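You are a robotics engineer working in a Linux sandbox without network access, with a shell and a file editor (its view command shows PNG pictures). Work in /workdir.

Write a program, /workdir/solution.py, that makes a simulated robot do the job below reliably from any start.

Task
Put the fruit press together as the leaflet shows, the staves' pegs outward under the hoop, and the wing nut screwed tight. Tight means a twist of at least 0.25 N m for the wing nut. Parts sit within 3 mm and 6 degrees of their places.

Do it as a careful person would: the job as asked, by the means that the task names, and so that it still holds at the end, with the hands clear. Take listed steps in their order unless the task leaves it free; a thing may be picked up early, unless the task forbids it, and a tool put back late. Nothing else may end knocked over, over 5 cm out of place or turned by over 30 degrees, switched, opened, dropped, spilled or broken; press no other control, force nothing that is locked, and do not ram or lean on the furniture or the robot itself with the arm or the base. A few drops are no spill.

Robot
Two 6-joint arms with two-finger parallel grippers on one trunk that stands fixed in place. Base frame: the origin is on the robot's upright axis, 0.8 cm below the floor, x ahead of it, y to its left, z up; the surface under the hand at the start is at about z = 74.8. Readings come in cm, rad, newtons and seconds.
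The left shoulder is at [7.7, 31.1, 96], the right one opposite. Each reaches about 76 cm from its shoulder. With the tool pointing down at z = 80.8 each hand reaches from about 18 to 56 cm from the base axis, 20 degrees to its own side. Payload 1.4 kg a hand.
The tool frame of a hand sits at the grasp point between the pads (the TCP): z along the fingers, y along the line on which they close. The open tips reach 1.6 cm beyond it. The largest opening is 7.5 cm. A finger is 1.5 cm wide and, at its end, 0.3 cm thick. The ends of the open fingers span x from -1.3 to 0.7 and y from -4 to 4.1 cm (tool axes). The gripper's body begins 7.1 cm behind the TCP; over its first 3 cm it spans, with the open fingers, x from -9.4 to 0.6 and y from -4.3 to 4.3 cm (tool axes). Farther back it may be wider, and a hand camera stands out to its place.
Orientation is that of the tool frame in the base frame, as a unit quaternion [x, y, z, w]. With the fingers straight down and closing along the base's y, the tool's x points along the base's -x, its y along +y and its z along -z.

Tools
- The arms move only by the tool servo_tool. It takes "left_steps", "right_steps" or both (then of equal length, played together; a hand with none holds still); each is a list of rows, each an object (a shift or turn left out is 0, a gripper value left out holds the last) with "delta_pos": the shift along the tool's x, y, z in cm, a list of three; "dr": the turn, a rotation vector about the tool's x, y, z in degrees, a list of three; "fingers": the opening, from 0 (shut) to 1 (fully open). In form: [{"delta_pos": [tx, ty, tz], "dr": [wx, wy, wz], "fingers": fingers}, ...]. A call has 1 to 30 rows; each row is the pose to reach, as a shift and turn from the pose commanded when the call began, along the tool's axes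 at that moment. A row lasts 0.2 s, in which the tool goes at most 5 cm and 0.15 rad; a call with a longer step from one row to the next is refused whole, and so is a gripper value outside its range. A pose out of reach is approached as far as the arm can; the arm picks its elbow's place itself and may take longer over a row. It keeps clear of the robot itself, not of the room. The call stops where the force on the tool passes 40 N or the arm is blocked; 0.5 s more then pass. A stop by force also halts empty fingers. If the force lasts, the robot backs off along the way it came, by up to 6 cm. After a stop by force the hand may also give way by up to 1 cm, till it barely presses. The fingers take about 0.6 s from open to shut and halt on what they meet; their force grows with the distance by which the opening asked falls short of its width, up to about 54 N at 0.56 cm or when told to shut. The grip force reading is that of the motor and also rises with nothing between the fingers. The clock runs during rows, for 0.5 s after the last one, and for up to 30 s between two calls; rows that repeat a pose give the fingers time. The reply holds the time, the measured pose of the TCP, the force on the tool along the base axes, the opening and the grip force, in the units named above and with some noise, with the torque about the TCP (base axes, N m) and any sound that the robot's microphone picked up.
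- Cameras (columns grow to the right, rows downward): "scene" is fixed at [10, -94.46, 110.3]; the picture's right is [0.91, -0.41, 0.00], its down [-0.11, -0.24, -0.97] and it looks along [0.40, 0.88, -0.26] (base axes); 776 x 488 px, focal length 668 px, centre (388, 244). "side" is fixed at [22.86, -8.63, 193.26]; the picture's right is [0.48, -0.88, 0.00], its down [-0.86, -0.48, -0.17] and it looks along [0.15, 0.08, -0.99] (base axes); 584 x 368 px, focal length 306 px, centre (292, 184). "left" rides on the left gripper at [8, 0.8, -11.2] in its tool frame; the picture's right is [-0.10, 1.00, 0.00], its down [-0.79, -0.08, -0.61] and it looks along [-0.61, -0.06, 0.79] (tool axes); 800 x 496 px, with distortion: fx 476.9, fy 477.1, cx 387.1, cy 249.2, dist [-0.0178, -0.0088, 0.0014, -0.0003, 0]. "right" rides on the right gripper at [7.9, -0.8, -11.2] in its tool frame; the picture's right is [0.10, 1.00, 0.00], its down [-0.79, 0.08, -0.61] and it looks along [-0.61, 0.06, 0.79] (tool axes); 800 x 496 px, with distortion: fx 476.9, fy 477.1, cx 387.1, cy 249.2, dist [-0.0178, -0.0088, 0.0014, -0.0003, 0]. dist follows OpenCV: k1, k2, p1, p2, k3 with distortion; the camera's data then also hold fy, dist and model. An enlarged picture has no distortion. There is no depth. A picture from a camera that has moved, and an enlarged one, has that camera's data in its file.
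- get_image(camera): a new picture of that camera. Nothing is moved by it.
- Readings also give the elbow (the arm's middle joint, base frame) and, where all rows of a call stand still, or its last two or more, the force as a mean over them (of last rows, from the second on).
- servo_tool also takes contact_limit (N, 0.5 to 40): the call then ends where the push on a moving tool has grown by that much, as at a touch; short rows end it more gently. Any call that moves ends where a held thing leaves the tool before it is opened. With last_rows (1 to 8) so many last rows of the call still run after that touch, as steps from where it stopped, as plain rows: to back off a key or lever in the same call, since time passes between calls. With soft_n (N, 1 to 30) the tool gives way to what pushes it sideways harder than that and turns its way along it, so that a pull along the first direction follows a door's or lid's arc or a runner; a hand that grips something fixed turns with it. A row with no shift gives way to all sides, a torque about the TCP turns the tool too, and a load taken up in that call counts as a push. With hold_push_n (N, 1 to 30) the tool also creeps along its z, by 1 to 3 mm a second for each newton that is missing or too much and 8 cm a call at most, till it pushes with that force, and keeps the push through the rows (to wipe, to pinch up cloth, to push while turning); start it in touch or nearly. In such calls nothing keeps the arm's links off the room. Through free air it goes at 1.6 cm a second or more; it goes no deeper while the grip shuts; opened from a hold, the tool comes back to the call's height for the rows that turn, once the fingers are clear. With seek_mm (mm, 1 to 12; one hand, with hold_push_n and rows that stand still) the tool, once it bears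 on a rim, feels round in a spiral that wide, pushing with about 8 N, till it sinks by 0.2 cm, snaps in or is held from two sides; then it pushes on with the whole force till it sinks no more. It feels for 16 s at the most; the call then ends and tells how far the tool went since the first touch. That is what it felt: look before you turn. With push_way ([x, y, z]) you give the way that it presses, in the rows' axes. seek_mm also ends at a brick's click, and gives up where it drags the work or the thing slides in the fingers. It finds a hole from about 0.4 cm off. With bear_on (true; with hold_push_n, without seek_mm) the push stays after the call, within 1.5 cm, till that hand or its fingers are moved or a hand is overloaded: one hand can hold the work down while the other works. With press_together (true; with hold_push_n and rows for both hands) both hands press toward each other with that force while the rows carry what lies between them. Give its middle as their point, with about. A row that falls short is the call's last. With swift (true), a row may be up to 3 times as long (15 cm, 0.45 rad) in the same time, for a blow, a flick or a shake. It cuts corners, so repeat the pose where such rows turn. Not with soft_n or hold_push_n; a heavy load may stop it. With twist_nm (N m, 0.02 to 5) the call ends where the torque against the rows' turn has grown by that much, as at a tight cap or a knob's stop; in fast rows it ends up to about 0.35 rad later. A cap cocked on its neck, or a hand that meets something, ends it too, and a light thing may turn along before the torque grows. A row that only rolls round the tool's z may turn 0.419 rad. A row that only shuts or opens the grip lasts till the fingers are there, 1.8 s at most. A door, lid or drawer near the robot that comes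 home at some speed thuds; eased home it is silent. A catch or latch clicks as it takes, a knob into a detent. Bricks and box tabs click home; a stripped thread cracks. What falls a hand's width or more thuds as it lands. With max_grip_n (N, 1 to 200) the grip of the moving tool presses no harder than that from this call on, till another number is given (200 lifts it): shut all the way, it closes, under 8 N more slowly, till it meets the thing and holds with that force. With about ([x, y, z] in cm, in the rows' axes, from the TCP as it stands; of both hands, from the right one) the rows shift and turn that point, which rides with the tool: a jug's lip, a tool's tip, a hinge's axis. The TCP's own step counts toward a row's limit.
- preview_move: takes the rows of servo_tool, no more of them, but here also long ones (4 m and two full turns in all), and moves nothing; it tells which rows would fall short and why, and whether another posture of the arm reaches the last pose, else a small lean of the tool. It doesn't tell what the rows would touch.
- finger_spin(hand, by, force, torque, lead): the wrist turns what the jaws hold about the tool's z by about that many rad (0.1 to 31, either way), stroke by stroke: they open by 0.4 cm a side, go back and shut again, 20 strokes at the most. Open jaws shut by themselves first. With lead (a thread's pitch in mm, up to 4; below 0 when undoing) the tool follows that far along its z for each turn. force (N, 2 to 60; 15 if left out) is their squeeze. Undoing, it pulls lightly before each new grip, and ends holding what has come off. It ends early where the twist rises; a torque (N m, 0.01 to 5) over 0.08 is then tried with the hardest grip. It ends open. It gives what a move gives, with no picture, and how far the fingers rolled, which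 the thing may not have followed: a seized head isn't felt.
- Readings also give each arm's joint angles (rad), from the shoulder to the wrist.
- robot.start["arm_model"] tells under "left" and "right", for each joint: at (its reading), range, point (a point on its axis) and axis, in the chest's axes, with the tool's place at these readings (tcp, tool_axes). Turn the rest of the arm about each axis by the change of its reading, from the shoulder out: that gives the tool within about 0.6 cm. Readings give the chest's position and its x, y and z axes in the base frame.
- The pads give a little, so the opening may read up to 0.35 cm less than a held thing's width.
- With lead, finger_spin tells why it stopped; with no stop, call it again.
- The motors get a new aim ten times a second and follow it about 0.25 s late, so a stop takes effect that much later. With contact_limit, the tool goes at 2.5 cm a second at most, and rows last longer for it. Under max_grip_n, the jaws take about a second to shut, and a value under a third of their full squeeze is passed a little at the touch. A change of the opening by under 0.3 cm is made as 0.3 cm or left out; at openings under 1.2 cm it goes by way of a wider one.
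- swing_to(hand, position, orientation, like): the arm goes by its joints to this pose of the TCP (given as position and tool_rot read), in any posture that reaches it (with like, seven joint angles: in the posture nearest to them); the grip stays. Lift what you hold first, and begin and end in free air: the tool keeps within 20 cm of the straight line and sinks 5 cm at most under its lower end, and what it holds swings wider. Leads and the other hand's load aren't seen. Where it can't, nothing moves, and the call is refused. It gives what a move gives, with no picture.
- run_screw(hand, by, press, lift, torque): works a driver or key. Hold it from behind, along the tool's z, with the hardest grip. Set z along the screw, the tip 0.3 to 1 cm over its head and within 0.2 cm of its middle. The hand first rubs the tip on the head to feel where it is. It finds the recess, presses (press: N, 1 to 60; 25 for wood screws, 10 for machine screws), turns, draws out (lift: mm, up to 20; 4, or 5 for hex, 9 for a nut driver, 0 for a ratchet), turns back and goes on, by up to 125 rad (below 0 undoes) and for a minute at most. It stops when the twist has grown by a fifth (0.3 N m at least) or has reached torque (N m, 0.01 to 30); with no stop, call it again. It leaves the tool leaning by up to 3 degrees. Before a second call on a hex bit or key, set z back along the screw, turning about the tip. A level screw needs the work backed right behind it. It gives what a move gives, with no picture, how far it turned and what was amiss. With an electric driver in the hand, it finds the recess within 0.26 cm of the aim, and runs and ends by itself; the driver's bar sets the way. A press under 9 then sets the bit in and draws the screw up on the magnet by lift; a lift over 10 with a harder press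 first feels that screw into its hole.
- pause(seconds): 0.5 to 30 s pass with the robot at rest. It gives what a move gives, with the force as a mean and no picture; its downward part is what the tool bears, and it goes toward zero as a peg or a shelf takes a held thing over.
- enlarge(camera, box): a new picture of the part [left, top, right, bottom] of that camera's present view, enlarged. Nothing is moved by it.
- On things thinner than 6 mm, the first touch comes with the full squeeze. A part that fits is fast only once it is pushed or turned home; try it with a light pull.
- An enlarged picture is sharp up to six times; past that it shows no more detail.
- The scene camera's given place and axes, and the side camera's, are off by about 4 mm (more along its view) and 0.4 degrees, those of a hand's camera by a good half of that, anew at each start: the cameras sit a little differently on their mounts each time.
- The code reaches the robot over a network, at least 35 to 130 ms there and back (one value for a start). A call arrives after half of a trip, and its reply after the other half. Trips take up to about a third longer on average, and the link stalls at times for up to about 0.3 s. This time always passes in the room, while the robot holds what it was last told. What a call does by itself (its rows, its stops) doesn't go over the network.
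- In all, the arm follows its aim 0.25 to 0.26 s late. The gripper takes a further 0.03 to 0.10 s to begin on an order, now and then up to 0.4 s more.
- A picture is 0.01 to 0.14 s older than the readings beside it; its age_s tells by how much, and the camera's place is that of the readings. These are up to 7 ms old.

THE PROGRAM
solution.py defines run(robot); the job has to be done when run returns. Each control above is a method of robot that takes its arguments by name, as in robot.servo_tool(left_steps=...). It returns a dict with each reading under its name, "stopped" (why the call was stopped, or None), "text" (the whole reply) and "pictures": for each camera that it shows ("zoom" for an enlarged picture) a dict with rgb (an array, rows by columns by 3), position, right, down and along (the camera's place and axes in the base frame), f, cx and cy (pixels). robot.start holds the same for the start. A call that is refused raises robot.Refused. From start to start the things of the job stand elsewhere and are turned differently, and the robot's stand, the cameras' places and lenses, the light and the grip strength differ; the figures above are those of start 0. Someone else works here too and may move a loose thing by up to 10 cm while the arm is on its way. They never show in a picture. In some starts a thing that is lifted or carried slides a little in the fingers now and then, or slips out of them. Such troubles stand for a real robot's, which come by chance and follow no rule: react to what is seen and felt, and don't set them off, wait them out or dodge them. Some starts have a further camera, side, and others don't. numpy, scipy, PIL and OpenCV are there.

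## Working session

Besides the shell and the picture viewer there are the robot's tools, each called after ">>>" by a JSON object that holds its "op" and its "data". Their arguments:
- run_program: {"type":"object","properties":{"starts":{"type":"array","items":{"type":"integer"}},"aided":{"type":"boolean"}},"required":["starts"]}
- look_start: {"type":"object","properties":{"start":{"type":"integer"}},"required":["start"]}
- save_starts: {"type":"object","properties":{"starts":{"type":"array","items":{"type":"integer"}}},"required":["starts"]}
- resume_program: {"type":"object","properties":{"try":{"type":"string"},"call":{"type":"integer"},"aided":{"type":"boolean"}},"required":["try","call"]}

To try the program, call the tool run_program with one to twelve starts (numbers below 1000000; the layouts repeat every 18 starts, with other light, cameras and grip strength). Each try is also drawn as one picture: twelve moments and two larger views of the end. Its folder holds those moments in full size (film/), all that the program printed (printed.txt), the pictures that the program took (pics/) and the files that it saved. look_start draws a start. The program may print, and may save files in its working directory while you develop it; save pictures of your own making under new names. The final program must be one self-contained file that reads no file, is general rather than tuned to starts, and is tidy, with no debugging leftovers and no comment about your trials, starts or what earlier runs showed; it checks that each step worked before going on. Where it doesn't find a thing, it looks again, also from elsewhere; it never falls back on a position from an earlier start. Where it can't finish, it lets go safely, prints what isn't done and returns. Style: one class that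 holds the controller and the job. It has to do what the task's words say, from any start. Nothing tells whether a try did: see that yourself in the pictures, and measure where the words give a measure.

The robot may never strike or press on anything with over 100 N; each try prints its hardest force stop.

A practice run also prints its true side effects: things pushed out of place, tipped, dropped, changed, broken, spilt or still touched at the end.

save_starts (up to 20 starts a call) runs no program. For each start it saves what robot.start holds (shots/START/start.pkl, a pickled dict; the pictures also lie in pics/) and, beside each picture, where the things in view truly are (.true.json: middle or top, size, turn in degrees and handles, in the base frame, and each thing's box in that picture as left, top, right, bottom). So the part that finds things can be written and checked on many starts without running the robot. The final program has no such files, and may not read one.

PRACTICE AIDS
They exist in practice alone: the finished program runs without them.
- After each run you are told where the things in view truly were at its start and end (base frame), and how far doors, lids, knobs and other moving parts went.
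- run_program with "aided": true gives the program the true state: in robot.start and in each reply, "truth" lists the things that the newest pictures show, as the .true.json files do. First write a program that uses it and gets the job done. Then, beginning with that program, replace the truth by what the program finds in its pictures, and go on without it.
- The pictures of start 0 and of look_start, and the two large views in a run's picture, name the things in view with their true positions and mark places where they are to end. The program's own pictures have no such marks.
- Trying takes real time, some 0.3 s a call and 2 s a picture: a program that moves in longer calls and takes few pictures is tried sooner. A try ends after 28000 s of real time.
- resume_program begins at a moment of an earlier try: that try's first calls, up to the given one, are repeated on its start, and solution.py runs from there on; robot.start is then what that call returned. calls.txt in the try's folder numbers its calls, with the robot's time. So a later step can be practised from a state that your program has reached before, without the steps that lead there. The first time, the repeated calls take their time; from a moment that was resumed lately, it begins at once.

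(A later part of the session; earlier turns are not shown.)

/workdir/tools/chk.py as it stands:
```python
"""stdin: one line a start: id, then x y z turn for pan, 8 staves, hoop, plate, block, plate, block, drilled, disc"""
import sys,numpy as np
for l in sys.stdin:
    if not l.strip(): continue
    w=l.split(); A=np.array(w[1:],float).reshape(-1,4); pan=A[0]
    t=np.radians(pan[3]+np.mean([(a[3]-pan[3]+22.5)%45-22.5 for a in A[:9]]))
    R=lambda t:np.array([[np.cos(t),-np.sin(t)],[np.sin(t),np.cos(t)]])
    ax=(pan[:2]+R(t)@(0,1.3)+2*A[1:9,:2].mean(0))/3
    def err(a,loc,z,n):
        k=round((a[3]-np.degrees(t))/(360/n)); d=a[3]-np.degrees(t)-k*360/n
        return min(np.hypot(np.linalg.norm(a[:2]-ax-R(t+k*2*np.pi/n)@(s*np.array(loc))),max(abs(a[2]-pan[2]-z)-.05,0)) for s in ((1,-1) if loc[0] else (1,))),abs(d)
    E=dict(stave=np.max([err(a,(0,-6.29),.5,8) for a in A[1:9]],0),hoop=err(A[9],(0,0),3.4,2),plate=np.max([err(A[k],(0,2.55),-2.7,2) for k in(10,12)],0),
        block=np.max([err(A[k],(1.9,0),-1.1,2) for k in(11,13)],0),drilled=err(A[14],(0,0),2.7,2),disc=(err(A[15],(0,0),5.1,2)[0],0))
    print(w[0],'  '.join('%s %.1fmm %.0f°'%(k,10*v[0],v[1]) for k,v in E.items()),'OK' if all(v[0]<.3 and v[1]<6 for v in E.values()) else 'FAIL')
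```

>>> {"op": "run_program", "data": {"starts": [339,340,341,342,343,344,345,346,347,348,349,350]}}

```text
start 339: the program ran to its end; ended at 1469 s after 954 calls; force stops 0; side effects: none; picture: runs/085_start339/film.png
truly, at the start (base frame, cm): press pan middle [54.5, -0.3, 81.2], turned -159.0 degrees; oak stave middle [27.0, 43.3, 78.7], turned 80.0 degrees; oak stave middle [30.2, 17.0, 78.7], turned 173.0 degrees; oak stave middle [32.8, 4.4, 78.7], turned -18.0 degrees; oak stave middle [33.6, -7.7, 78.7], turned -79.0 degrees; oak stave middle [46.5, 50.4, 78.7], turned 164.0 degrees; oak stave middle [34.6, 46.3, 78.7], turned -143.0 degrees; oak stave middle [48.8, 44.6, 78.7], turned -168.0 degrees; oak stave middle [34.7, 11.3, 78.7], turned 8.0 degrees; steel hoop middle [59.9, 27.8, 74.5], turned -72.0 degrees; half plate middle [45.8, -21.1, 75.6], turned 131.0 degrees; beech block middle [34.0, -18.1, 75.7], turned 23.0 degrees; half plate middle [34.1, -36.7, 75.6], turned -103.0 degrees; beech block middle [43.4, -33.3, 75.7], turned 138.0 degrees; drilled block middle [65.0, -40.7, 75.5], turned -162.0 degrees; iron disc middle [65.2, -29.7, 74.3], turned -17.0 degrees
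truly, at the end (base frame, cm): press pan middle [38.9, -2.5, 81.2], turned -140.0 degrees; oak stave middle [39.2, -9.9, 81.7], turned -5.0 degrees; oak stave middle [35.7, 1.3, 81.7], turned -140.0 degrees; oak stave middle [34.9, -7.7, 81.7], turned -50.0 degrees; oak stave middle [40.3, 2.7, 81.7], turned 175.0 degrees; oak stave middle [33.5, -3.0, 81.7], turned -94.0 degrees; oak stave middle [43.8, -8.4, 81.7], turned 40.0 degrees; oak stave middle [44.5, 0.5, 81.7], turned 130.0 degrees; oak stave middle [45.9, -4.1, 81.7], turned 85.0 degrees; steel hoop middle [39.7, -3.6, 84.7], turned 40.0 degrees; half plate middle [38.1, -1.5, 78.5], turned 40.0 degrees; beech block middle [38.1, -4.8, 80.1], turned -140.0 degrees; half plate middle [41.4, -5.4, 78.5], turned -140.0 degrees; beech block middle [41.2, -2.4, 80.1], turned 40.0 degrees; drilled block middle [39.6, -3.6, 83.9], turned -140.0 degrees; iron disc middle [39.7, -3.5, 86.3], turned 43.0 degrees
The press is put together and tight.

start 340: the program ran to its end; ended at 1480 s after 926 calls; force stops 0; side effects: none; picture: runs/085_start340/film.png
truly, at the start (base frame, cm): press pan middle [50.6, -6.2, 81.9], turned -85.0 degrees; oak stave middle [33.3, 40.4, 79.4], turned -80.0 degrees; oak stave middle [31.7, 13.9, 79.4], turned 15.0 degrees; oak stave middle [29.9, 22.4, 79.4], turned 115.0 degrees; oak stave middle [34.3, -0.3, 79.4], turned -137.0 degrees; oak stave middle [40.8, 32.4, 79.8], turned -85.0 degrees; oak stave middle [58.5, 8.6, 79.4], turned 106.0 degrees; oak stave middle [44.7, 6.9, 79.4], turned 0.0 degrees; oak stave middle [32.0, 5.8, 79.4], turned -35.0 degrees; steel hoop middle [65.9, 25.5, 75.2], turned 90.0 degrees; half plate middle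 [37.1, -25.8, 76.3], turned 174.0 degrees; beech block middle [48.1, -22.2, 76.4], turned -152.0 degrees; half plate middle [44.9, -48.8, 76.3], turned 133.0 degrees; beech block middle [63.8, -33.4, 76.4], turned -178.0 degrees; drilled block middle [44.5, -35.1, 76.2], turned -9.0 degrees; iron disc middle [56.7, -21.6, 75.0], turned 13.0 degrees
truly, at the end (base frame, cm): press pan middle [37.4, -7.9, 81.9], turned -108.0 degrees; oak stave middle [32.6, -6.4, 82.4], turned -108.0 degrees; oak stave middle [41.5, -13.9, 82.4], turned 27.0 degrees; oak stave middle [40.5, -2.2, 82.4], turned 162.0 degrees; oak stave middle [44.2, -5.4, 82.4], turned 118.0 degrees; oak stave middle [36.7, -14.2, 82.5], turned -18.0 degrees; oak stave middle [35.7, -2.7, 82.4], turned -153.0 degrees; oak stave middle [33.0, -11.2, 82.4], turned -62.0 degrees; oak stave middle [44.6, -10.2, 82.4], turned 72.0 degrees; steel hoop middle [38.6, -8.2, 85.4], turned -107.0 degrees; half plate middle [41.0, -9.0, 79.2], turned -108.0 degrees; beech block middle [39.2, -6.4, 80.8], turned -108.0 degrees; half plate middle [36.1, -7.4, 79.2], turned 72.0 degrees; beech block middle [38.0, -10.1, 80.8], turned 72.0 degrees; drilled block middle [38.5, -8.2, 84.6], turned 73.0 degrees; iron disc middle [38.5, -8.3, 87.0], turned -40.0 degrees
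The press is put together and tight.

start 341: the program ran to its end; ended at 1584 s after 965 calls; force stops 0; side effects: none; picture: runs/085_start341/film.png
truly, at the start (base frame, cm): press pan middle [49.0, 15.9, 82.3], turned -85.0 degrees; oak stave middle [30.9, 55.5, 79.8], turned -123.0 degrees; oak stave middle [38.8, 59.1, 79.8], turned -147.0 degrees; oak stave middle [29.3, 35.2, 79.8], turned 137.0 degrees; oak stave middle [26.8, 41.7, 79.8], turned -39.0 degrees; oak stave middle [50.5, 36.0, 79.8], turned 158.0 degrees; oak stave middle [48.0, 53.0, 79.8], turned -77.0 degrees; oak stave middle [49.9, 45.6, 79.8], turned -45.0 degrees; oak stave middle [30.4, 16.2, 79.8], turned 3.0 degrees; steel hoop middle [63.8, 47.3, 75.6], turned 113.0 degrees; half plate middle [50.7, -15.9, 76.7], turned 81.0 degrees; beech block middle [44.0, -0.3, 76.8], turned -175.0 degrees; half plate middle [40.6, -19.4, 76.7], turned 95.0 degrees; beech block middle [55.5, 0.6, 76.8], turned -107.0 degrees; drilled block middle [66.7, -9.3, 76.6], turned 99.0 degrees; iron disc middle [74.5, -30.8, 75.4], turned -167.0 degrees
truly, at the end (base frame, cm): press pan middle [39.1, 14.5, 82.3], turned -56.0 degrees; oak stave middle [35.0, 11.7, 82.8], turned -56.0 degrees; oak stave middle [36.6, 20.5, 82.8], turned -146.0 degrees; oak stave middle [41.3, 21.4, 82.8], turned 170.0 degrees; oak stave middle [39.0, 9.1, 82.8], turned -11.0 degrees; oak stave middle [45.3, 18.8, 82.8], turned 124.0 degrees; oak stave middle [34.0, 16.4, 82.8], turned -101.0 degrees; oak stave middle [43.7, 10.1, 82.8], turned 34.0 degrees; oak stave middle [46.3, 14.1, 82.8], turned 79.0 degrees; steel hoop middle [40.2, 15.3, 85.8], turned -56.0 degrees;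 half plate middle [38.1, 13.8, 79.6], turned 124.0 degrees; beech block middle [41.1, 13.6, 81.2], turned -56.0 degrees; half plate middle [42.2, 16.6, 79.6], turned -56.0 degrees; beech block middle [39.1, 16.7, 81.2], turned -56.0 degrees; drilled block middle [40.1, 15.3, 85.0], turned 124.0 degrees; iron disc middle [40.2, 15.3, 87.4], turned -75.0 degrees
The press is put together and tight.

start 342: the program ran to its end; ended at 3672 s after 1799 calls; force stops 1, the hardest at 40 N; side effects: none; picture: runs/085_start342/film.png
truly, at the start (base frame, cm): press pan middle [45.4, -2.7, 82.3], turned 3.0 degrees; oak stave middle [47.9, 25.9, 79.8], turned -79.0 degrees; oak stave middle [32.5, 25.3, 79.8], turned -13.0 degrees; oak stave middle [67.3, 15.9, 79.8], turned 139.0 degrees; oak stave middle [56.7, 14.4, 79.8], turned 73.0 degrees; oak stave middle [31.4, 13.0, 79.8], turned -87.0 degrees; oak stave middle [43.1, 31.0, 80.2], turned -87.0 degrees; oak stave middle [34.9, 47.2, 79.8], turned -78.0 degrees; oak stave middle [44.2, 46.2, 79.8], turned -19.0 degrees; steel hoop middle [71.3, 30.6, 75.6], turned -83.0 degrees; half plate middle [38.7, -21.2, 76.6], turned 130.0 degrees; beech block middle [77.1, -32.5, 76.8], turned 91.0 degrees; half plate middle [34.0, -38.0, 76.6], turned 112.0 degrees; beech block middle [46.3, -34.9, 76.8], turned 174.0 degrees; drilled block middle [51.2, -22.6, 76.6], turned 41.0 degrees; iron disc middle [64.3, -45.9, 75.4], turned 90.0 degrees
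truly, at the end (base frame, cm): press pan middle [41.2, -13.8, 82.3], turned -11.0 degrees; oak stave middle [40.2, -18.7, 82.8], turned -11.0 degrees; oak stave middle [47.5, -13.7, 82.8], turned 78.0 degrees; oak stave middle [35.2, -11.3, 82.8], turned -101.0 degrees; oak stave middle [36.1, -16.0, 82.8], turned -56.0 degrees; oak stave middle [42.7, -6.3, 82.8], turned 168.0 degrees; oak stave middle [37.9, -7.3, 82.8], turned -146.0 degrees; oak stave middle [46.7, -9.0, 82.8], turned 123.0 degrees; oak stave middle [44.9, -17.7, 82.8], turned 34.0 degrees; steel hoop middle [41.3, -12.5, 85.8], turned -11.0 degrees; half plate middle [41.0, -14.9, 79.6], turned 169.0 degrees; beech block middle [39.6, -12.3, 81.2], turned 169.0 degrees; half plate middle [42.0, -10.0, 79.6], turned -11.0 degrees; beech block middle [43.4, -12.9, 81.2], turned 169.0 degrees; drilled block middle [41.5, -12.6, 85.0], turned -12.0 degrees; iron disc middle [41.5, -12.4, 87.4], turned 117.0 degrees
Held up: the wing nut isn't screwed home.
The press is put together and tight.

start 343: the program ran to its end; ended at 1511 s after 972 calls; force stops 0; side effects: none; picture: runs/085_start343/film.png
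truly, at the start (base frame, cm): press pan middle [52.9, -8.0, 81.0], turned -95.0 degrees; oak stave middle [44.1, 41.5, 78.5], turned -118.0 degrees; oak stave middle [35.9, 8.7, 78.5], turned 140.0 degrees; oak stave middle [51.2, 26.6, 78.5], turned -92.0 degrees; oak stave middle [36.6, -13.3, 78.5], turned 0.0 degrees; oak stave middle [52.4, 14.6, 78.5], turned -47.0 degrees; oak stave middle [41.2, 33.1, 78.5], turned -14.0 degrees; oak stave middle [49.1, 35.8, 78.5], turned 125.0 degrees; oak stave middle [37.8, -0.4, 78.5], turned -115.0 degrees; steel hoop middle [69.6, 18.5, 74.3], turned 71.0 degrees; half plate middle [42.2, -46.0, 75.3], turned -81.0 degrees; beech block middle [63.2, -60.7, 75.5], turned 25.0 degrees; half plate middle [56.5, -45.9, 75.3], turned -83.0 degrees; beech block middle [47.5, -36.1, 75.5], turned -115.0 degrees; drilled block middle [69.2, -46.8, 75.3], turned -82.0 degrees; iron disc middle [48.7, -27.0, 74.1], turned 97.0 degrees
truly, at the end (base frame, cm): press pan middle [43.2, -11.5, 81.0], turned -127.0 degrees; oak stave middle [43.3, -6.0, 81.5], turned -171.0 degrees; oak stave middle [49.3, -16.0, 81.5], turned 53.0 degrees; oak stave middle [40.4, -17.3, 81.5], turned -37.0 degrees; oak stave middle [48.0, -7.3, 81.5], turned 143.0 degrees; oak stave middle [37.9, -13.2, 81.5], turned -82.0 degrees; oak stave middle [45.1, -18.5, 81.5], turned 8.0 degrees; oak stave middle [39.2, -8.5, 81.5], turned -127.0 degrees; oak stave middle [50.4, -11.3, 81.5], turned 98.0 degrees; steel hoop middle [44.2, -12.3, 84.4], turned 54.0 degrees; half plate middle [46.3, -13.8, 78.3], turned -127.0 degrees; beech block middle [42.9, -13.8, 79.9], turned 53.0 degrees; half plate middle [42.1, -10.8, 78.3], turned 53.0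 degrees; beech block middle [45.3, -10.8, 79.9], turned -127.0 degrees; drilled block middle [44.3, -12.2, 83.7], turned 53.0 degrees; iron disc middle [44.2, -12.2, 86.1], turned 120.0 degrees
The press is put together and tight.

start 344: the program ran to its end; ended at 1484 s after 986 calls; force stops 0; side effects: none; picture: runs/085_start344/film.png
truly, at the start (base frame, cm): press pan middle [44.9, -10.8, 82.0], turned -92.0 degrees; oak stave middle [47.5, 6.6, 79.5], turned -147.0 degrees; oak stave middle [26.2, 30.8, 79.5], turned -123.0 degrees; oak stave middle [33.6, 38.2, 79.5], turned 146.0 degrees; oak stave middle [29.9, -9.2, 79.5], turned 25.0 degrees; oak stave middle [28.0, 20.0, 79.5], turned 51.0 degrees; oak stave middle [46.6, 36.9, 79.5], turned -79.0 degrees; oak stave middle [29.7, 2.3, 79.5], turned -152.0 degrees; oak stave middle [58.0, 9.1, 79.5], turned 26.0 degrees; steel hoop middle [57.5, 24.3, 75.3], turned -86.0 degrees; half plate middle [29.9, -40.8, 76.3], turned -22.0 degrees; beech block middle [52.7, -46.6, 76.5], turned 84.0 degrees; half plate middle [30.2, -55.2, 76.3], turned 106.0 degrees; beech block middle [59.7, -18.3, 76.5], turned -23.0 degrees; drilled block middle [41.2, -54.6, 76.3], turned -34.0 degrees; iron disc middle [43.4, -30.4, 75.1], turned 128.0 degrees
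truly, at the end (base frame, cm): press pan middle [38.6, -9.1, 82.0], turned -94.0 degrees; oak stave middle [40.3, -2.8, 82.5], turned 176.0 degrees; oak stave middle [35.7, -4.4, 82.5], turned -139.0 degrees; oak stave middle [39.5, -15.4, 82.5], turned -2.0 degrees; oak stave middle [46.1, -9.5, 82.5], turned 86.0 degrees; oak stave middle [44.0, -13.8, 82.5], turned 41.0 degrees; oak stave middle [35.1, -13.3, 82.5], turned -49.0 degrees; oak stave middle [44.6, -5.0, 82.5], turned 131.0 degrees; oak stave middle [33.6, -8.7, 82.5], turned -93.0 degrees; steel hoop middle [39.9, -9.1, 85.4], turned -94.0 degrees; half plate middle [37.4, -8.9, 79.3], turned 87.0 degrees; beech block middle [40.1, -7.1, 80.9], turned 87.0 degrees; half plate middle [42.5, -9.2, 79.3], turned -93.0 degrees; beech block middle [39.7, -10.9, 80.9], turned -93.0 degrees; drilled block middle [39.8, -9.2, 84.7], turned 87.0 degrees; iron disc middle [39.9, -9.0, 87.1], turned -147.0 degrees
The press is put together and tight.

start 345: the program ran to its end; ended at 1488 s after 882 calls; force stops 0; side effects: none; picture: runs/085_start345/film.png
truly, at the start (base frame, cm): press pan middle [47.8, 4.8, 81.1], turned -92.0 degrees; oak stave middle [59.7, 52.4, 78.6], turned 10.0 degrees; oak stave middle [30.1, 53.8, 78.6], turned -41.0 degrees; oak stave middle [30.1, -3.5, 78.6], turned -10.0 degrees; oak stave middle [29.5, 10.6, 78.6], turned -139.0 degrees; oak stave middle [41.8, 44.5, 79.0], turned -92.0 degrees; oak stave middle [39.4, 52.6, 78.6], turned 94.0 degrees; oak stave middle [67.7, 4.9, 78.6], turned -100.0 degrees; oak stave middle [28.2, 23.6, 78.6], turned 161.0 degrees; steel hoop middle [59.9, 33.8, 74.4], turned -32.0 degrees; half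 plate middle [41.8, -14.1, 75.4], turned 51.0 degrees; beech block middle [52.5, -34.4, 75.6], turned 170.0 degrees; half plate middle [35.4, -37.3, 75.4], turned 48.0 degrees; beech block middle [54.8, -10.6, 75.6], turned 166.0 degrees; drilled block middle [64.4, -23.9, 75.4], turned 15.0 degrees; iron disc middle [66.5, -13.1, 74.2], turned -132.0 degrees
truly, at the end (base frame, cm): press pan middle [38.3, 10.6, 81.1], turned -61.0 degrees; oak stave middle [33.4, 13.0, 81.6], turned -106.0 degrees; oak stave middle [34.0, 8.2, 81.6], turned -61.0 degrees; oak stave middle [37.8, 5.2, 81.6], turned -16.0 degrees; oak stave middle [45.5, 9.5, 81.6], turned 74.0 degrees; oak stave middle [41.2, 17.3, 81.6], turned 164.0 degrees; oak stave middle [42.5, 5.9, 81.6], turned 29.0 degrees; oak stave middle [36.4, 16.8, 81.6], turned -151.0 degrees; oak stave middle [45.0, 14.3, 81.6], turned 119.0 degrees; steel hoop middle [39.5, 11.3, 84.5], turned -61.0 degrees; half plate middle [37.3, 10.0, 78.4], turned 120.0 degrees; beech block middle [40.5, 9.5, 80.0], turned 119.0 degrees; half plate middle [41.8, 12.5, 78.4], turned -61.0 degrees; beech block middle [38.5, 12.9, 80.0], turned 119.0 degrees; drilled block middle [39.5, 11.1, 83.8], turned 119.0 degrees; iron disc middle [39.5, 11.2, 86.2], turned -53.0 degrees
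The press is put together and tight.

start 346: the program ran to its end; ended at 1490 s after 935 calls; force stops 0; side effects: none; picture: runs/085_start346/film.png
truly, at the start (base frame, cm): press pan middle [41.8, -4.9, 81.4], turned 95.0 degrees; oak stave middle [34.8, 41.6, 78.9], turned -97.0 degrees; oak stave middle [25.1, 29.7, 78.9], turned -154.0 degrees; oak stave middle [23.4, 14.6, 78.9], turned -34.0 degrees; oak stave middle [26.1, -11.1, 78.9], turned -28.0 degrees; oak stave middle [58.1, 14.3, 78.9], turned 161.0 degrees; oak stave middle [62.2, -4.1, 78.9], turned -56.0 degrees; oak stave middle [24.8, 1.7, 78.9], turned -80.0 degrees; oak stave middle [23.8, 20.4, 78.9], turned -83.0 degrees; steel hoop middle [50.9, 30.6, 74.7], turned 140.0 degrees; half plate middle [31.5, -34.8, 75.7], turned 106.0 degrees; beech block middle [60.2, -16.1, 75.9], turned -69.0 degrees; half plate middle [41.2, -52.5, 75.7], turned 121.0 degrees; beech block middle [36.7, -19.9, 75.9], turned -121.0 degrees; drilled block middle [47.4, -20.7, 75.7], turned 148.0 degrees; iron disc middle [25.3, -23.1, 74.5], turned -179.0 degrees
truly, at the end (base frame, cm): press pan middle [37.9, -7.7, 81.4], turned 80.0 degrees; oak stave middle [40.2, -12.6, 81.9], turned 35.0 degrees; oak stave middle [30.5, -6.3, 81.9], turned -100.0 degrees; oak stave middle [37.8, -1.3, 81.9], turned 171.0 degrees; oak stave middle [42.8, -8.5, 81.9], turned 80.0 degrees; oak stave middle [35.5, -13.6, 81.9], turned -11.0 degrees; oak stave middle [31.5, -11.0, 81.9], turned -56.0 degrees; oak stave middle [41.8, -3.9, 81.9], turned 125.0 degrees; oak stave middle [33.1, -2.3, 81.9], turned -147.0 degrees; steel hoop middle [36.6, -7.5, 84.8], turned 79.0 degrees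; half plate middle [34.2, -7.0, 78.7], turned 80.0 degrees; beech block middle [36.3, -9.3, 80.3], turned -100.0 degrees; half plate middle [39.2, -7.8, 78.7], turned -100.0 degrees; beech block middle [37.0, -5.4, 80.3], turned -99.0 degrees; drilled block middle [36.7, -7.4, 84.1], turned -100.0 degrees; iron disc middle [36.6, -7.4, 86.5], turned -156.0 degrees
The press is put together and tight.

start 347: the program ran to its end; ended at 1376 s after 876 calls; force stops 0; side effects: none; picture: runs/085_start347/film.png
truly, at the start (base frame, cm): press pan middle [47.2, -8.0, 81.3], turned -82.0 degrees; oak stave middle [29.2, 40.3, 78.8], turned -7.0 degrees; oak stave middle [30.3, 0.0, 78.8], turned -64.0 degrees; oak stave middle [28.2, 6.2, 78.8], turned -90.0 degrees; oak stave middle [23.3, 30.6, 78.8], turned 121.0 degrees; oak stave middle [51.8, 35.3, 78.8], turned 21.0 degrees; oak stave middle [24.3, 13.4, 78.8], turned 151.0 degrees; oak stave middle [53.8, 5.8, 78.8], turned 21.0 degrees; oak stave middle [31.4, -16.6, 78.8], turned -81.0 degrees; steel hoop middle [53.5, 20.4, 74.6], turned -95.0 degrees; half plate middle [37.5, -28.7, 75.6], turned 64.0 degrees; beech block middle [48.9, -37.5, 75.8], turned -25.0 degrees; half plate middle [33.9, -42.0, 75.6], turned 73.0 degrees; beech block middle [42.7, -53.7, 75.8], turned 27.0 degrees; drilled block middle [53.6, -24.2, 75.6], turned -6.0 degrees; iron disc middle [64.0, -25.9, 74.4], turned -103.0 degrees
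truly, at the end (base frame, cm): press pan middle [37.5, -5.5, 81.3], turned -65.0 degrees; oak stave middle [32.8, -2.8, 81.8], turned -111.0 degrees; oak stave middle [36.6, -10.8, 81.8], turned -20.0 degrees; oak stave middle [40.9, 1.1, 81.8], turned 160.0 degrees; oak stave middle [35.9, 0.8, 81.8], turned -155.0 degrees; oak stave middle [33.0, -7.6, 81.8], turned -65.0 degrees; oak stave middle [44.6, -7.1, 81.8], turned 70.0 degrees; oak stave middle [41.3, -10.5, 81.9], turned 25.0 degrees; oak stave middle [44.4, -2.3, 81.8], turned 115.0 degrees; steel hoop middle [38.7, -4.8, 84.8], turned -65.0 degrees; half plate middle [36.4, -5.9, 78.6], turned 115.0 degrees; beech block middle [37.9, -3.1, 80.2], turned -65.0 degrees; half plate middle [40.8, -3.7, 78.6], turned -65.0 degrees; beech block middle [39.6, -6.7, 80.2], turned 114.0 degrees; drilled block middle [38.6, -4.8, 84.0], turned 115.0 degrees; iron disc middle [38.6, -4.8, 86.4], turned -13.0 degrees
The press is put together and tight.

start 348: the program ran to its end; ended at 1315 s after 855 calls; force stops 0; side effects: none; picture: runs/085_start348/film.png
truly, at the start (base frame, cm): press pan middle [35.0, -1.5, 82.5], turned -17.0 degrees; oak stave middle [24.1, 22.1, 80.0], turned 81.0 degrees; oak stave middle [38.3, 46.0, 80.0], turned -40.0 degrees; oak stave middle [57.5, 4.0, 80.0], turned -78.0 degrees; oak stave middle [27.3, 32.5, 80.0], turned -51.0 degrees; oak stave middle [53.6, 20.1, 80.0], turned 132.0 degrees; oak stave middle [52.1, 11.2, 80.0], turned 118.0 degrees; oak stave middle [60.0, 14.9, 80.0], turned 46.0 degrees; oak stave middle [45.8, 18.7, 80.0], turned -130.0 degrees; steel hoop middle [56.6, 37.8, 75.8], turned -99.0 degrees; half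 plate middle [56.1, -7.0, 76.8], turned 39.0 degrees; beech block middle [31.7, -19.3, 77.0], turned 59.0 degrees; half plate middle [33.5, -35.5, 76.8], turned -61.0 degrees; beech block middle [51.3, -17.9, 77.0], turned -130.0 degrees; drilled block middle [47.0, -42.5, 76.8], turned -33.0 degrees; iron disc middle [60.3, -18.8, 75.6], turned 169.0 degrees
truly, at the end (base frame, cm): press pan middle [31.7, 1.2, 82.5], turned -4.0 degrees; oak stave middle [36.5, 6.6, 83.0], turned 129.0 degrees; oak stave middle [27.0, -1.6, 83.0], turned -49.0 degrees; oak stave middle [27.7, 7.3, 83.0], turned -139.0 degrees; oak stave middle [31.3, -3.8, 83.0], turned -4.0 degrees; oak stave middle [38.0, 2.0, 83.0], turned 86.0 degrees; oak stave middle [32.2, 8.8, 83.0], turned 176.0 degrees; oak stave middle [25.5, 3.0, 83.0], turned -94.0 degrees; oak stave middle [35.9, -2.2, 83.0], turned 41.0 degrees; steel hoop middle [31.8, 2.5, 85.9], turned -5.0 degrees; half plate middle [31.6, 0.1, 79.8], turned 176.0 degrees; beech block middle [33.6, 2.4, 81.4], turned 175.0 degrees; half plate middle [32.0, 5.0, 79.8], turned -4.0 degrees; beech block middle [30.0, 2.6, 81.4], turned -5.0 degrees; drilled block middle [31.7, 2.5, 85.2], turned -5.0 degrees; iron disc middle [31.8, 2.5, 87.6], turned 167.0 degrees
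The press is put together and tight.

start 349: the program ran to its end; ended at 1277 s after 847 calls; force stops 0; side effects: none; picture: runs/085_start349/film.png
truly, at the start (base frame, cm): press pan middle [43.7, -7.4, 81.4], turned 9.0 degrees; oak stave middle [26.5, 31.0, 78.9], turned -37.0 degrees; oak stave middle [39.8, 8.7, 78.9], turned 50.0 degrees; oak stave middle [28.3, -2.6, 78.9], turned 89.0 degrees; oak stave middle [51.2, 8.2, 78.9], turned 17.0 degrees; oak stave middle [25.7, 12.1, 78.9], turned -179.0 degrees; oak stave middle [62.5, -5.1, 78.9], turned 29.0 degrees; oak stave middle [44.3, 46.0, 78.9], turned 58.0 degrees; oak stave middle [61.3, 1.5, 78.9], turned 77.0 degrees; steel hoop middle [58.7, 28.0, 74.7], turned -3.0 degrees; half plate middle [41.9, -31.7, 75.8], turned 93.0 degrees; beech block middle [33.6, -38.2, 75.9], turned -88.0 degrees; half plate middle [34.4, -50.0, 75.8], turned 116.0 degrees; beech block middle [49.2, -50.6, 75.9], turned 23.0 degrees; drilled block middle [50.2, -37.2, 75.7], turned 105.0 degrees; iron disc middle [60.7, -35.6, 74.5], turned -138.0 degrees
truly, at the end (base frame, cm): press pan middle [39.7, -8.1, 81.4], turned 5.0 degrees; oak stave middle [33.3, -7.3, 81.9], turned -85.0 degrees; oak stave middle [45.7, -6.3, 82.0], turned 95.0 degrees; oak stave middle [43.7, -2.1, 81.9], turned 140.0 degrees; oak stave middle [34.8, -2.8, 81.9], turned -131.0 degrees; oak stave middle [39.1, -0.6, 81.9], turned -175.0 degrees; oak stave middle [44.4, -10.9, 81.9], turned 50.0 degrees; oak stave middle [35.6, -11.6, 81.9], turned -40.0 degrees; oak stave middle [40.1, -13.1, 81.9], turned 5.0 degrees; steel hoop middle [39.5, -6.8, 84.9], turned 5.0 degrees; half plate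 middle [39.9, -9.3, 78.7], turned -175.0 degrees; beech block middle [41.5, -6.7, 80.3], turned 5.0 degrees; half plate middle [39.4, -4.3, 78.7], turned 5.0 degrees; beech block middle [37.8, -7.0, 80.3], turned -175.0 degrees; drilled block middle [39.5, -6.9, 84.1], turned -175.0 degrees; iron disc middle [39.6, -6.8, 86.5], turned -104.0 degrees
The press is put together and tight.

start 350: the program ran to its end; ended at 1352 s after 855 calls; force stops 0; side effects: none; picture: runs/085_start350/film.png
truly, at the start (base frame, cm): press pan middle [46.3, 0.9, 80.7], turned -87.0 degrees; oak stave middle [56.7, 16.9, 78.2], turned -84.0 degrees; oak stave middle [66.1, 25.1, 78.2], turned -40.0 degrees; oak stave middle [28.9, 29.1, 78.2], turned 109.0 degrees; oak stave middle [30.8, 8.3, 78.2], turned 173.0 degrees; oak stave middle [47.4, 15.9, 78.2], turned -40.0 degrees; oak stave middle [72.1, 31.0, 78.2], turned -96.0 degrees; oak stave middle [34.1, 51.1, 78.2], turned 154.0 degrees; oak stave middle [38.8, 17.7, 78.2], turned 163.0 degrees; steel hoop middle [49.3, 37.2, 74.0], turned 110.0 degrees; half plate middle [28.1, -2.2, 75.0], turned 131.0 degrees; beech block middle [39.6, -18.9, 75.2], turned 168.0 degrees; half plate middle [38.3, -34.8, 75.0], turned -87.0 degrees; beech block middle [61.6, -2.4, 75.2], turned 2.0 degrees; drilled block middle [52.9, -18.3, 75.0], turned -71.0 degrees; iron disc middle [58.4, -37.6, 73.8], turned 8.0 degrees
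truly, at the end (base frame, cm): press pan middle [38.9, -5.2, 80.7], turned -91.0 degrees; oak stave middle [40.0, -11.5, 81.2], turned -2.0 degrees; oak stave middle [33.9, -5.1, 81.2], turned -92.0 degrees; oak stave middle [44.8, -0.9, 81.2], turned 134.0 degrees; oak stave middle [40.4, 1.0, 81.2], turned 180.0 degrees; oak stave middle [35.7, -9.6, 81.2], turned -46.0 degrees; oak stave middle [36.0, -0.7, 81.2], turned -137.0 degrees; oak stave middle [44.6, -9.9, 81.2], turned 44.0 degrees; oak stave middle [46.5, -5.4, 81.2], turned 89.0 degrees; steel hoop middle [40.2, -5.4, 84.2], turned 87.0 degrees; half plate middle [37.7, -5.1, 78.0], turned 89.0 degrees; beech block middle [40.2, -3.4, 79.6], turned 89.0 degrees; half plate middle [42.9, -5.3, 78.0], turned -92.0 degrees; beech block middle [40.2, -7.2, 79.6], turned -92.0 degrees; drilled block middle [40.2, -5.2, 83.4], turned 89.0 degrees; iron disc middle [40.2, -5.2, 85.8], turned -142.0 degrees
The press is put together and tight.
```

```bash
cd /workdir && python3 tools/chk.py <<'E'
339 38.9 -2.5 81.2 -140 39.2 -9.9 81.7 -5 35.7 1.3 81.7 -140 34.9 -7.7 81.7 -50 40.3 2.7 81.7 175 33.5 -3.0 81.7 -94 43.8 -8.4 81.7 40 44.5 0.5 81.7 130 45.9 -4.1 81.7 85 39.7 -3.6 84.7 40 38.1 -1.5 78.5 40 38.1 -4.8 80.1 -140 41.4 -5.4 78.5 -140 41.2 -2.4 80.1 40 39.6 -3.6 83.9 -140 39.7 -3.5 86.3 43
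340 37.4 -7.9 81.9 -108 32.6 -6.4 82.4 -108 41.5 -13.9 82.4 27 40.5 -2.2 82.4 162 44.2 -5.4 82.4 118 36.7 -14.2 82.5 -18 35.7 -2.7 82.4 -153 33.0 -11.2 82.4 -62 44.6 -10.2 82.4 72 38.6 -8.2 85.4 -107 41.0 -9.0 79.2 -108 39.2 -6.4 80.8 -108 36.1 -7.4 79.2 72 38.0 -10.1 80.8 72 38.5 -8.2 84.6 73 38.5 -8.3 87.0 -40
341 39.1 14.5 82.3 -56 35.0 11.7 82.8 -56 36.6 20.5 82.8 -146 41.3 21.4 82.8 170 39.0 9.1 82.8 -11 45.3 18.8 82.8 124 34.0 16.4 82.8 -101 43.7 10.1 82.8 34 46.3 14.1 82.8 79 40.2 15.3 85.8 -56 38.1 13.8 79.6 124 41.1 13.6 81.2 -56 42.2 16.6 79.6 -56 39.1 16.7 81.2 -56 40.1 15.3 85.0 124 40.2 15.3 87.4 -75
342 41.2 -13.8 82.3 -11 40.2 -18.7 82.8 -11 47.5 -13.7 82.8 78 35.2 -11.3 82.8 -101 36.1 -16.0 82.8 -56 42.7 -6.3 82.8 168 37.9 -7.3 82.8 -146 46.7 -9.0 82.8 123 44.9 -17.7 82.8 34 41.3 -12.5 85.8 -11 41.0 -14.9 79.6 169 39.6 -12.3 81.2 169 42.0 -10.0 79.6 -11 43.4 -12.9 81.2 169 41.5 -12.6 85.0 -12 41.5 -12.4 87.4 117
343 43.2 -11.5 81.0 -127 43.3 -6.0 81.5 -171 49.3 -16.0 81.5 53 40.4 -17.3 81.5 -37 48.0 -7.3 81.5 143 37.9 -13.2 81.5 -82 45.1 -18.5 81.5 8 39.2 -8.5 81.5 -127 50.4 -11.3 81.5 98 44.2 -12.3 84.4 54 46.3 -13.8 78.3 -127 42.9 -13.8 79.9 53 42.1 -10.8 78.3 53 45.3 -10.8 79.9 -127 44.3 -12.2 83.7 53 44.2 -12.2 86.1 120
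344 38.6 -9.1 82.0 -94 40.3 -2.8 82.5 176 35.7 -4.4 82.5 -139 39.5 -15.4 82.5 -2 46.1 -9.5 82.5 86 44.0 -13.8 82.5 41 35.1 -13.3 82.5 -49 44.6 -5.0 82.5 131 33.6 -8.7 82.5 -93 39.9 -9.1 85.4 -94 37.4 -8.9 79.3 87 40.1 -7.1 80.9 87 42.5 -9.2 79.3 -93 39.7 -10.9 80.9 -93 39.8 -9.2 84.7 87 39.9 -9.0 87.1 -147
345 38.3 10.6 81.1 -61 33.4 13.0 81.6 -106 34.0 8.2 81.6 -61 37.8 5.2 81.6 -16 45.5 9.5 81.6 74 41.2 17.3 81.6 164 42.5 5.9 81.6 29 36.4 16.8 81.6 -151 45.0 14.3 81.6 119 39.5 11.3 84.5 -61 37.3 10.0 78.4 120 40.5 9.5 80.0 119 41.8 12.5 78.4 -61 38.5 12.9 80.0 119 39.5 11.1 83.8 119 39.5 11.2 86.2 -53
346 37.9 -7.7 81.4 80 40.2 -12.6 81.9 35 30.5 -6.3 81.9 -100 37.8 -1.3 81.9 171 42.8 -8.5 81.9 80 35.5 -13.6 81.9 -11 31.5 -11.0 81.9 -56 41.8 -3.9 81.9 125 33.1 -2.3 81.9 -147 36.6 -7.5 84.8 79 34.2 -7.0 78.7 80 36.3 -9.3 80.3 -100 39.2 -7.8 78.7 -100 37.0 -5.4 80.3 -99 36.7 -7.4 84.1 -100 36.6 -7.4 86.5 -156
347 37.5 -5.5 81.3 -65 32.8 -2.8 81.8 -111 36.6 -10.8 81.8 -20 40.9 1.1 81.8 160 35.9 0.8 81.8 -155 33.0 -7.6 81.8 -65 44.6 -7.1 81.8 70 41.3 -10.5 81.9 25 44.4 -2.3 81.8 115 38.7 -4.8 84.8 -65 36.4 -5.9 78.6 115 37.9 -3.1 80.2 -65 40.8 -3.7 78.6 -65 39.6 -6.7 80.2 114 38.6 -4.8 84.0 115 38.6 -4.8 86.4 -13
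348 31.7 1.2 82.5 -4 36.5 6.6 83.0 129 27.0 -1.6 83.0 -49 27.7 7.3 83.0 -139 31.3 -3.8 83.0 -4 38.0 2.0 83.0 86 32.2 8.8 83.0 176 25.5 3.0 83.0 -94 35.9 -2.2 83.0 41 31.8 2.5 85.9 -5 31.6 0.1 79.8 176 33.6 2.4 81.4 175 32.0 5.0 79.8 -4 30.0 2.6 81.4 -5 31.7 2.5 85.2 -5 31.8 2.5 87.6 167
349 39.7 -8.1 81.4 5 33.3 -7.3 81.9 -85 45.7 -6.3 82.0 95 43.7 -2.1 81.9 140 34.8 -2.8 81.9 -131 39.1 -0.6 81.9 -175 44.4 -10.9 81.9 50 35.6 -11.6 81.9 -40 40.1 -13.1 81.9 5 39.5 -6.8 84.9 5 39.9 -9.3 78.7 -175 41.5 -6.7 80.3 5 39.4 -4.3 78.7 5 37.8 -7.0 80.3 -175 39.5 -6.9 84.1 -175 39.6 -6.8 86.5 -104
350 38.9 -5.2 80.7 -91 40.0 -11.5 81.2 -2 33.9 -5.1 81.2 -92 44.8 -0.9 81.2 134 40.4 1.0 81.2 180 35.7 -9.6 81.2 -46 36.0 -0.7 81.2 -137 44.6 -9.9 81.2 44 46.5 -5.4 81.2 89 40.2 -5.4 84.2 87 37.7 -5.1 78.0 89 40.2 -3.4 79.6 89 42.9 -5.3 78.0 -92 40.2 -7.2 79.6 -92 40.2 -5.2 83.4 89 40.2 -5.2 85.8 -142
E
ls runs/085_start342 runs/085_start342/film; ls runs/085_start342/pics | wc -l; sed -n '700,705p' runs/085_start342/calls.txt | cut -c1-300; grep -n -i "stop" runs/085_start342/calls.txt | cut -c1-250; cat tmp/v1.py
```

```text
339 stave 1.0mm 1°  hoop 0.8mm 0°  plate 1.0mm 0°  block 1.8mm 0°  drilled 1.4mm 0°  disc 0.6mm 0° OK
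340 stave 1.0mm 1°  hoop 1.0mm 1°  plate 1.3mm 0°  block 0.7mm 0°  drilled 1.4mm 1°  disc 1.1mm 0° OK
341 stave 0.7mm 1°  hoop 0.8mm 0°  plate 1.1mm 0°  block 1.5mm 0°  drilled 0.8mm 0°  disc 0.6mm 0° OK
342 stave 1.0mm 1°  hoop 1.3mm 0°  plate 1.4mm 0°  block 1.7mm 0°  drilled 1.2mm 1°  disc 1.4mm 0° OK
343 stave 1.0mm 1°  hoop 0.3mm 1°  plate 1.0mm 0°  block 1.7mm 0°  drilled 1.1mm 0°  disc 0.7mm 0° OK
344 stave 0.7mm 2°  hoop 0.4mm 0°  plate 1.3mm 1°  block 1.7mm 1°  drilled 1.0mm 1°  disc 1.4mm 0° OK
345 stave 1.4mm 0°  hoop 0.5mm 0°  plate 1.1mm 1°  block 1.5mm 0°  drilled 1.6mm 0°  disc 0.7mm 0° OK
346 stave 0.8mm 2°  hoop 0.7mm 1°  plate 1.2mm 0°  block 1.8mm 1°  drilled 0.8mm 0°  disc 0.6mm 0° OK
347 stave 1.4mm 1°  hoop 1.3mm 0°  plate 2.5mm 0°  block 1.3mm 1°  drilled 1.4mm 0°  disc 1.4mm 0° OK
348 stave 0.6mm 2°  hoop 0.3mm 1°  plate 1.4mm 0°  block 1.3mm 1°  drilled 0.7mm 1°  disc 0.3mm 0° OK
349 stave 1.6mm 1°  hoop 1.0mm 0°  plate 1.2mm 0°  block 1.1mm 0°  drilled 1.1mm 0°  disc 0.3mm 0° OK
350 stave 1.3mm 1°  hoop 1.6mm 2°  plate 1.3mm 1°  block 0.8mm 1°  drilled 0.6mm 0°  disc 0.6mm 0° OK
runs/085_start342:
calls.txt
film
film.png
pics
printed.txt
solution.py

runs/085_start342/film:
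00_0s.png
01_56s.png
02_193s.png
03_308s.png
04_601s.png
05_921s.png
06_1267s.png
07_1567s.png
08_2147s.png
09_2649s.png
10_3443s.png
11_3672s.png
1322
700 1118.7 s get_image
701 1121.2 s servo_tool
702 1122.8 s servo_tool
703 1124.3 s servo_tool
704 1125.9 s servo_tool
705 1126.0 s get_image
import sys,glob,json,cv2,numpy as np,os
d=sys.argv[1]; lo,hi=int(sys.argv[2]),int(sys.argv[3]); which=sys.argv[4]; w=int(sys.argv[5]) if len(sys.argv)>5 else 320
fs=sorted(glob.glob(d+'/pics/*.png'),key=lambda f:int(os.path.basename(f).split('_')[0])); ims=[]
for f in fs:
    n=int(os.path.basename(f).split('_')[0])
    if not lo<=n<=hi: continue
    j=json.load(open(f[:-3]+'json')); scene=j['position'][1]<-70
    kind='s' if scene else 'z' if 'zoom' in f else 'h'
    if kind not in which: continue
    im=cv2.resize(cv2.imread(f),(w,w*62//100),interpolation=cv2.INTER_AREA); cv2.putText(im,os.path.basename(f)[:-4],(3,16),0,.55,(255,255,255),2); ims.append(im)
c=1920//w
while len(ims)%c: ims.append(ims[0]*0)
cv2.imwrite('tmp/m.jpg',np.vstack([np.hstack(ims[i:i+c]) for i in range(0,len(ims),c)])); print(len(ims))
```

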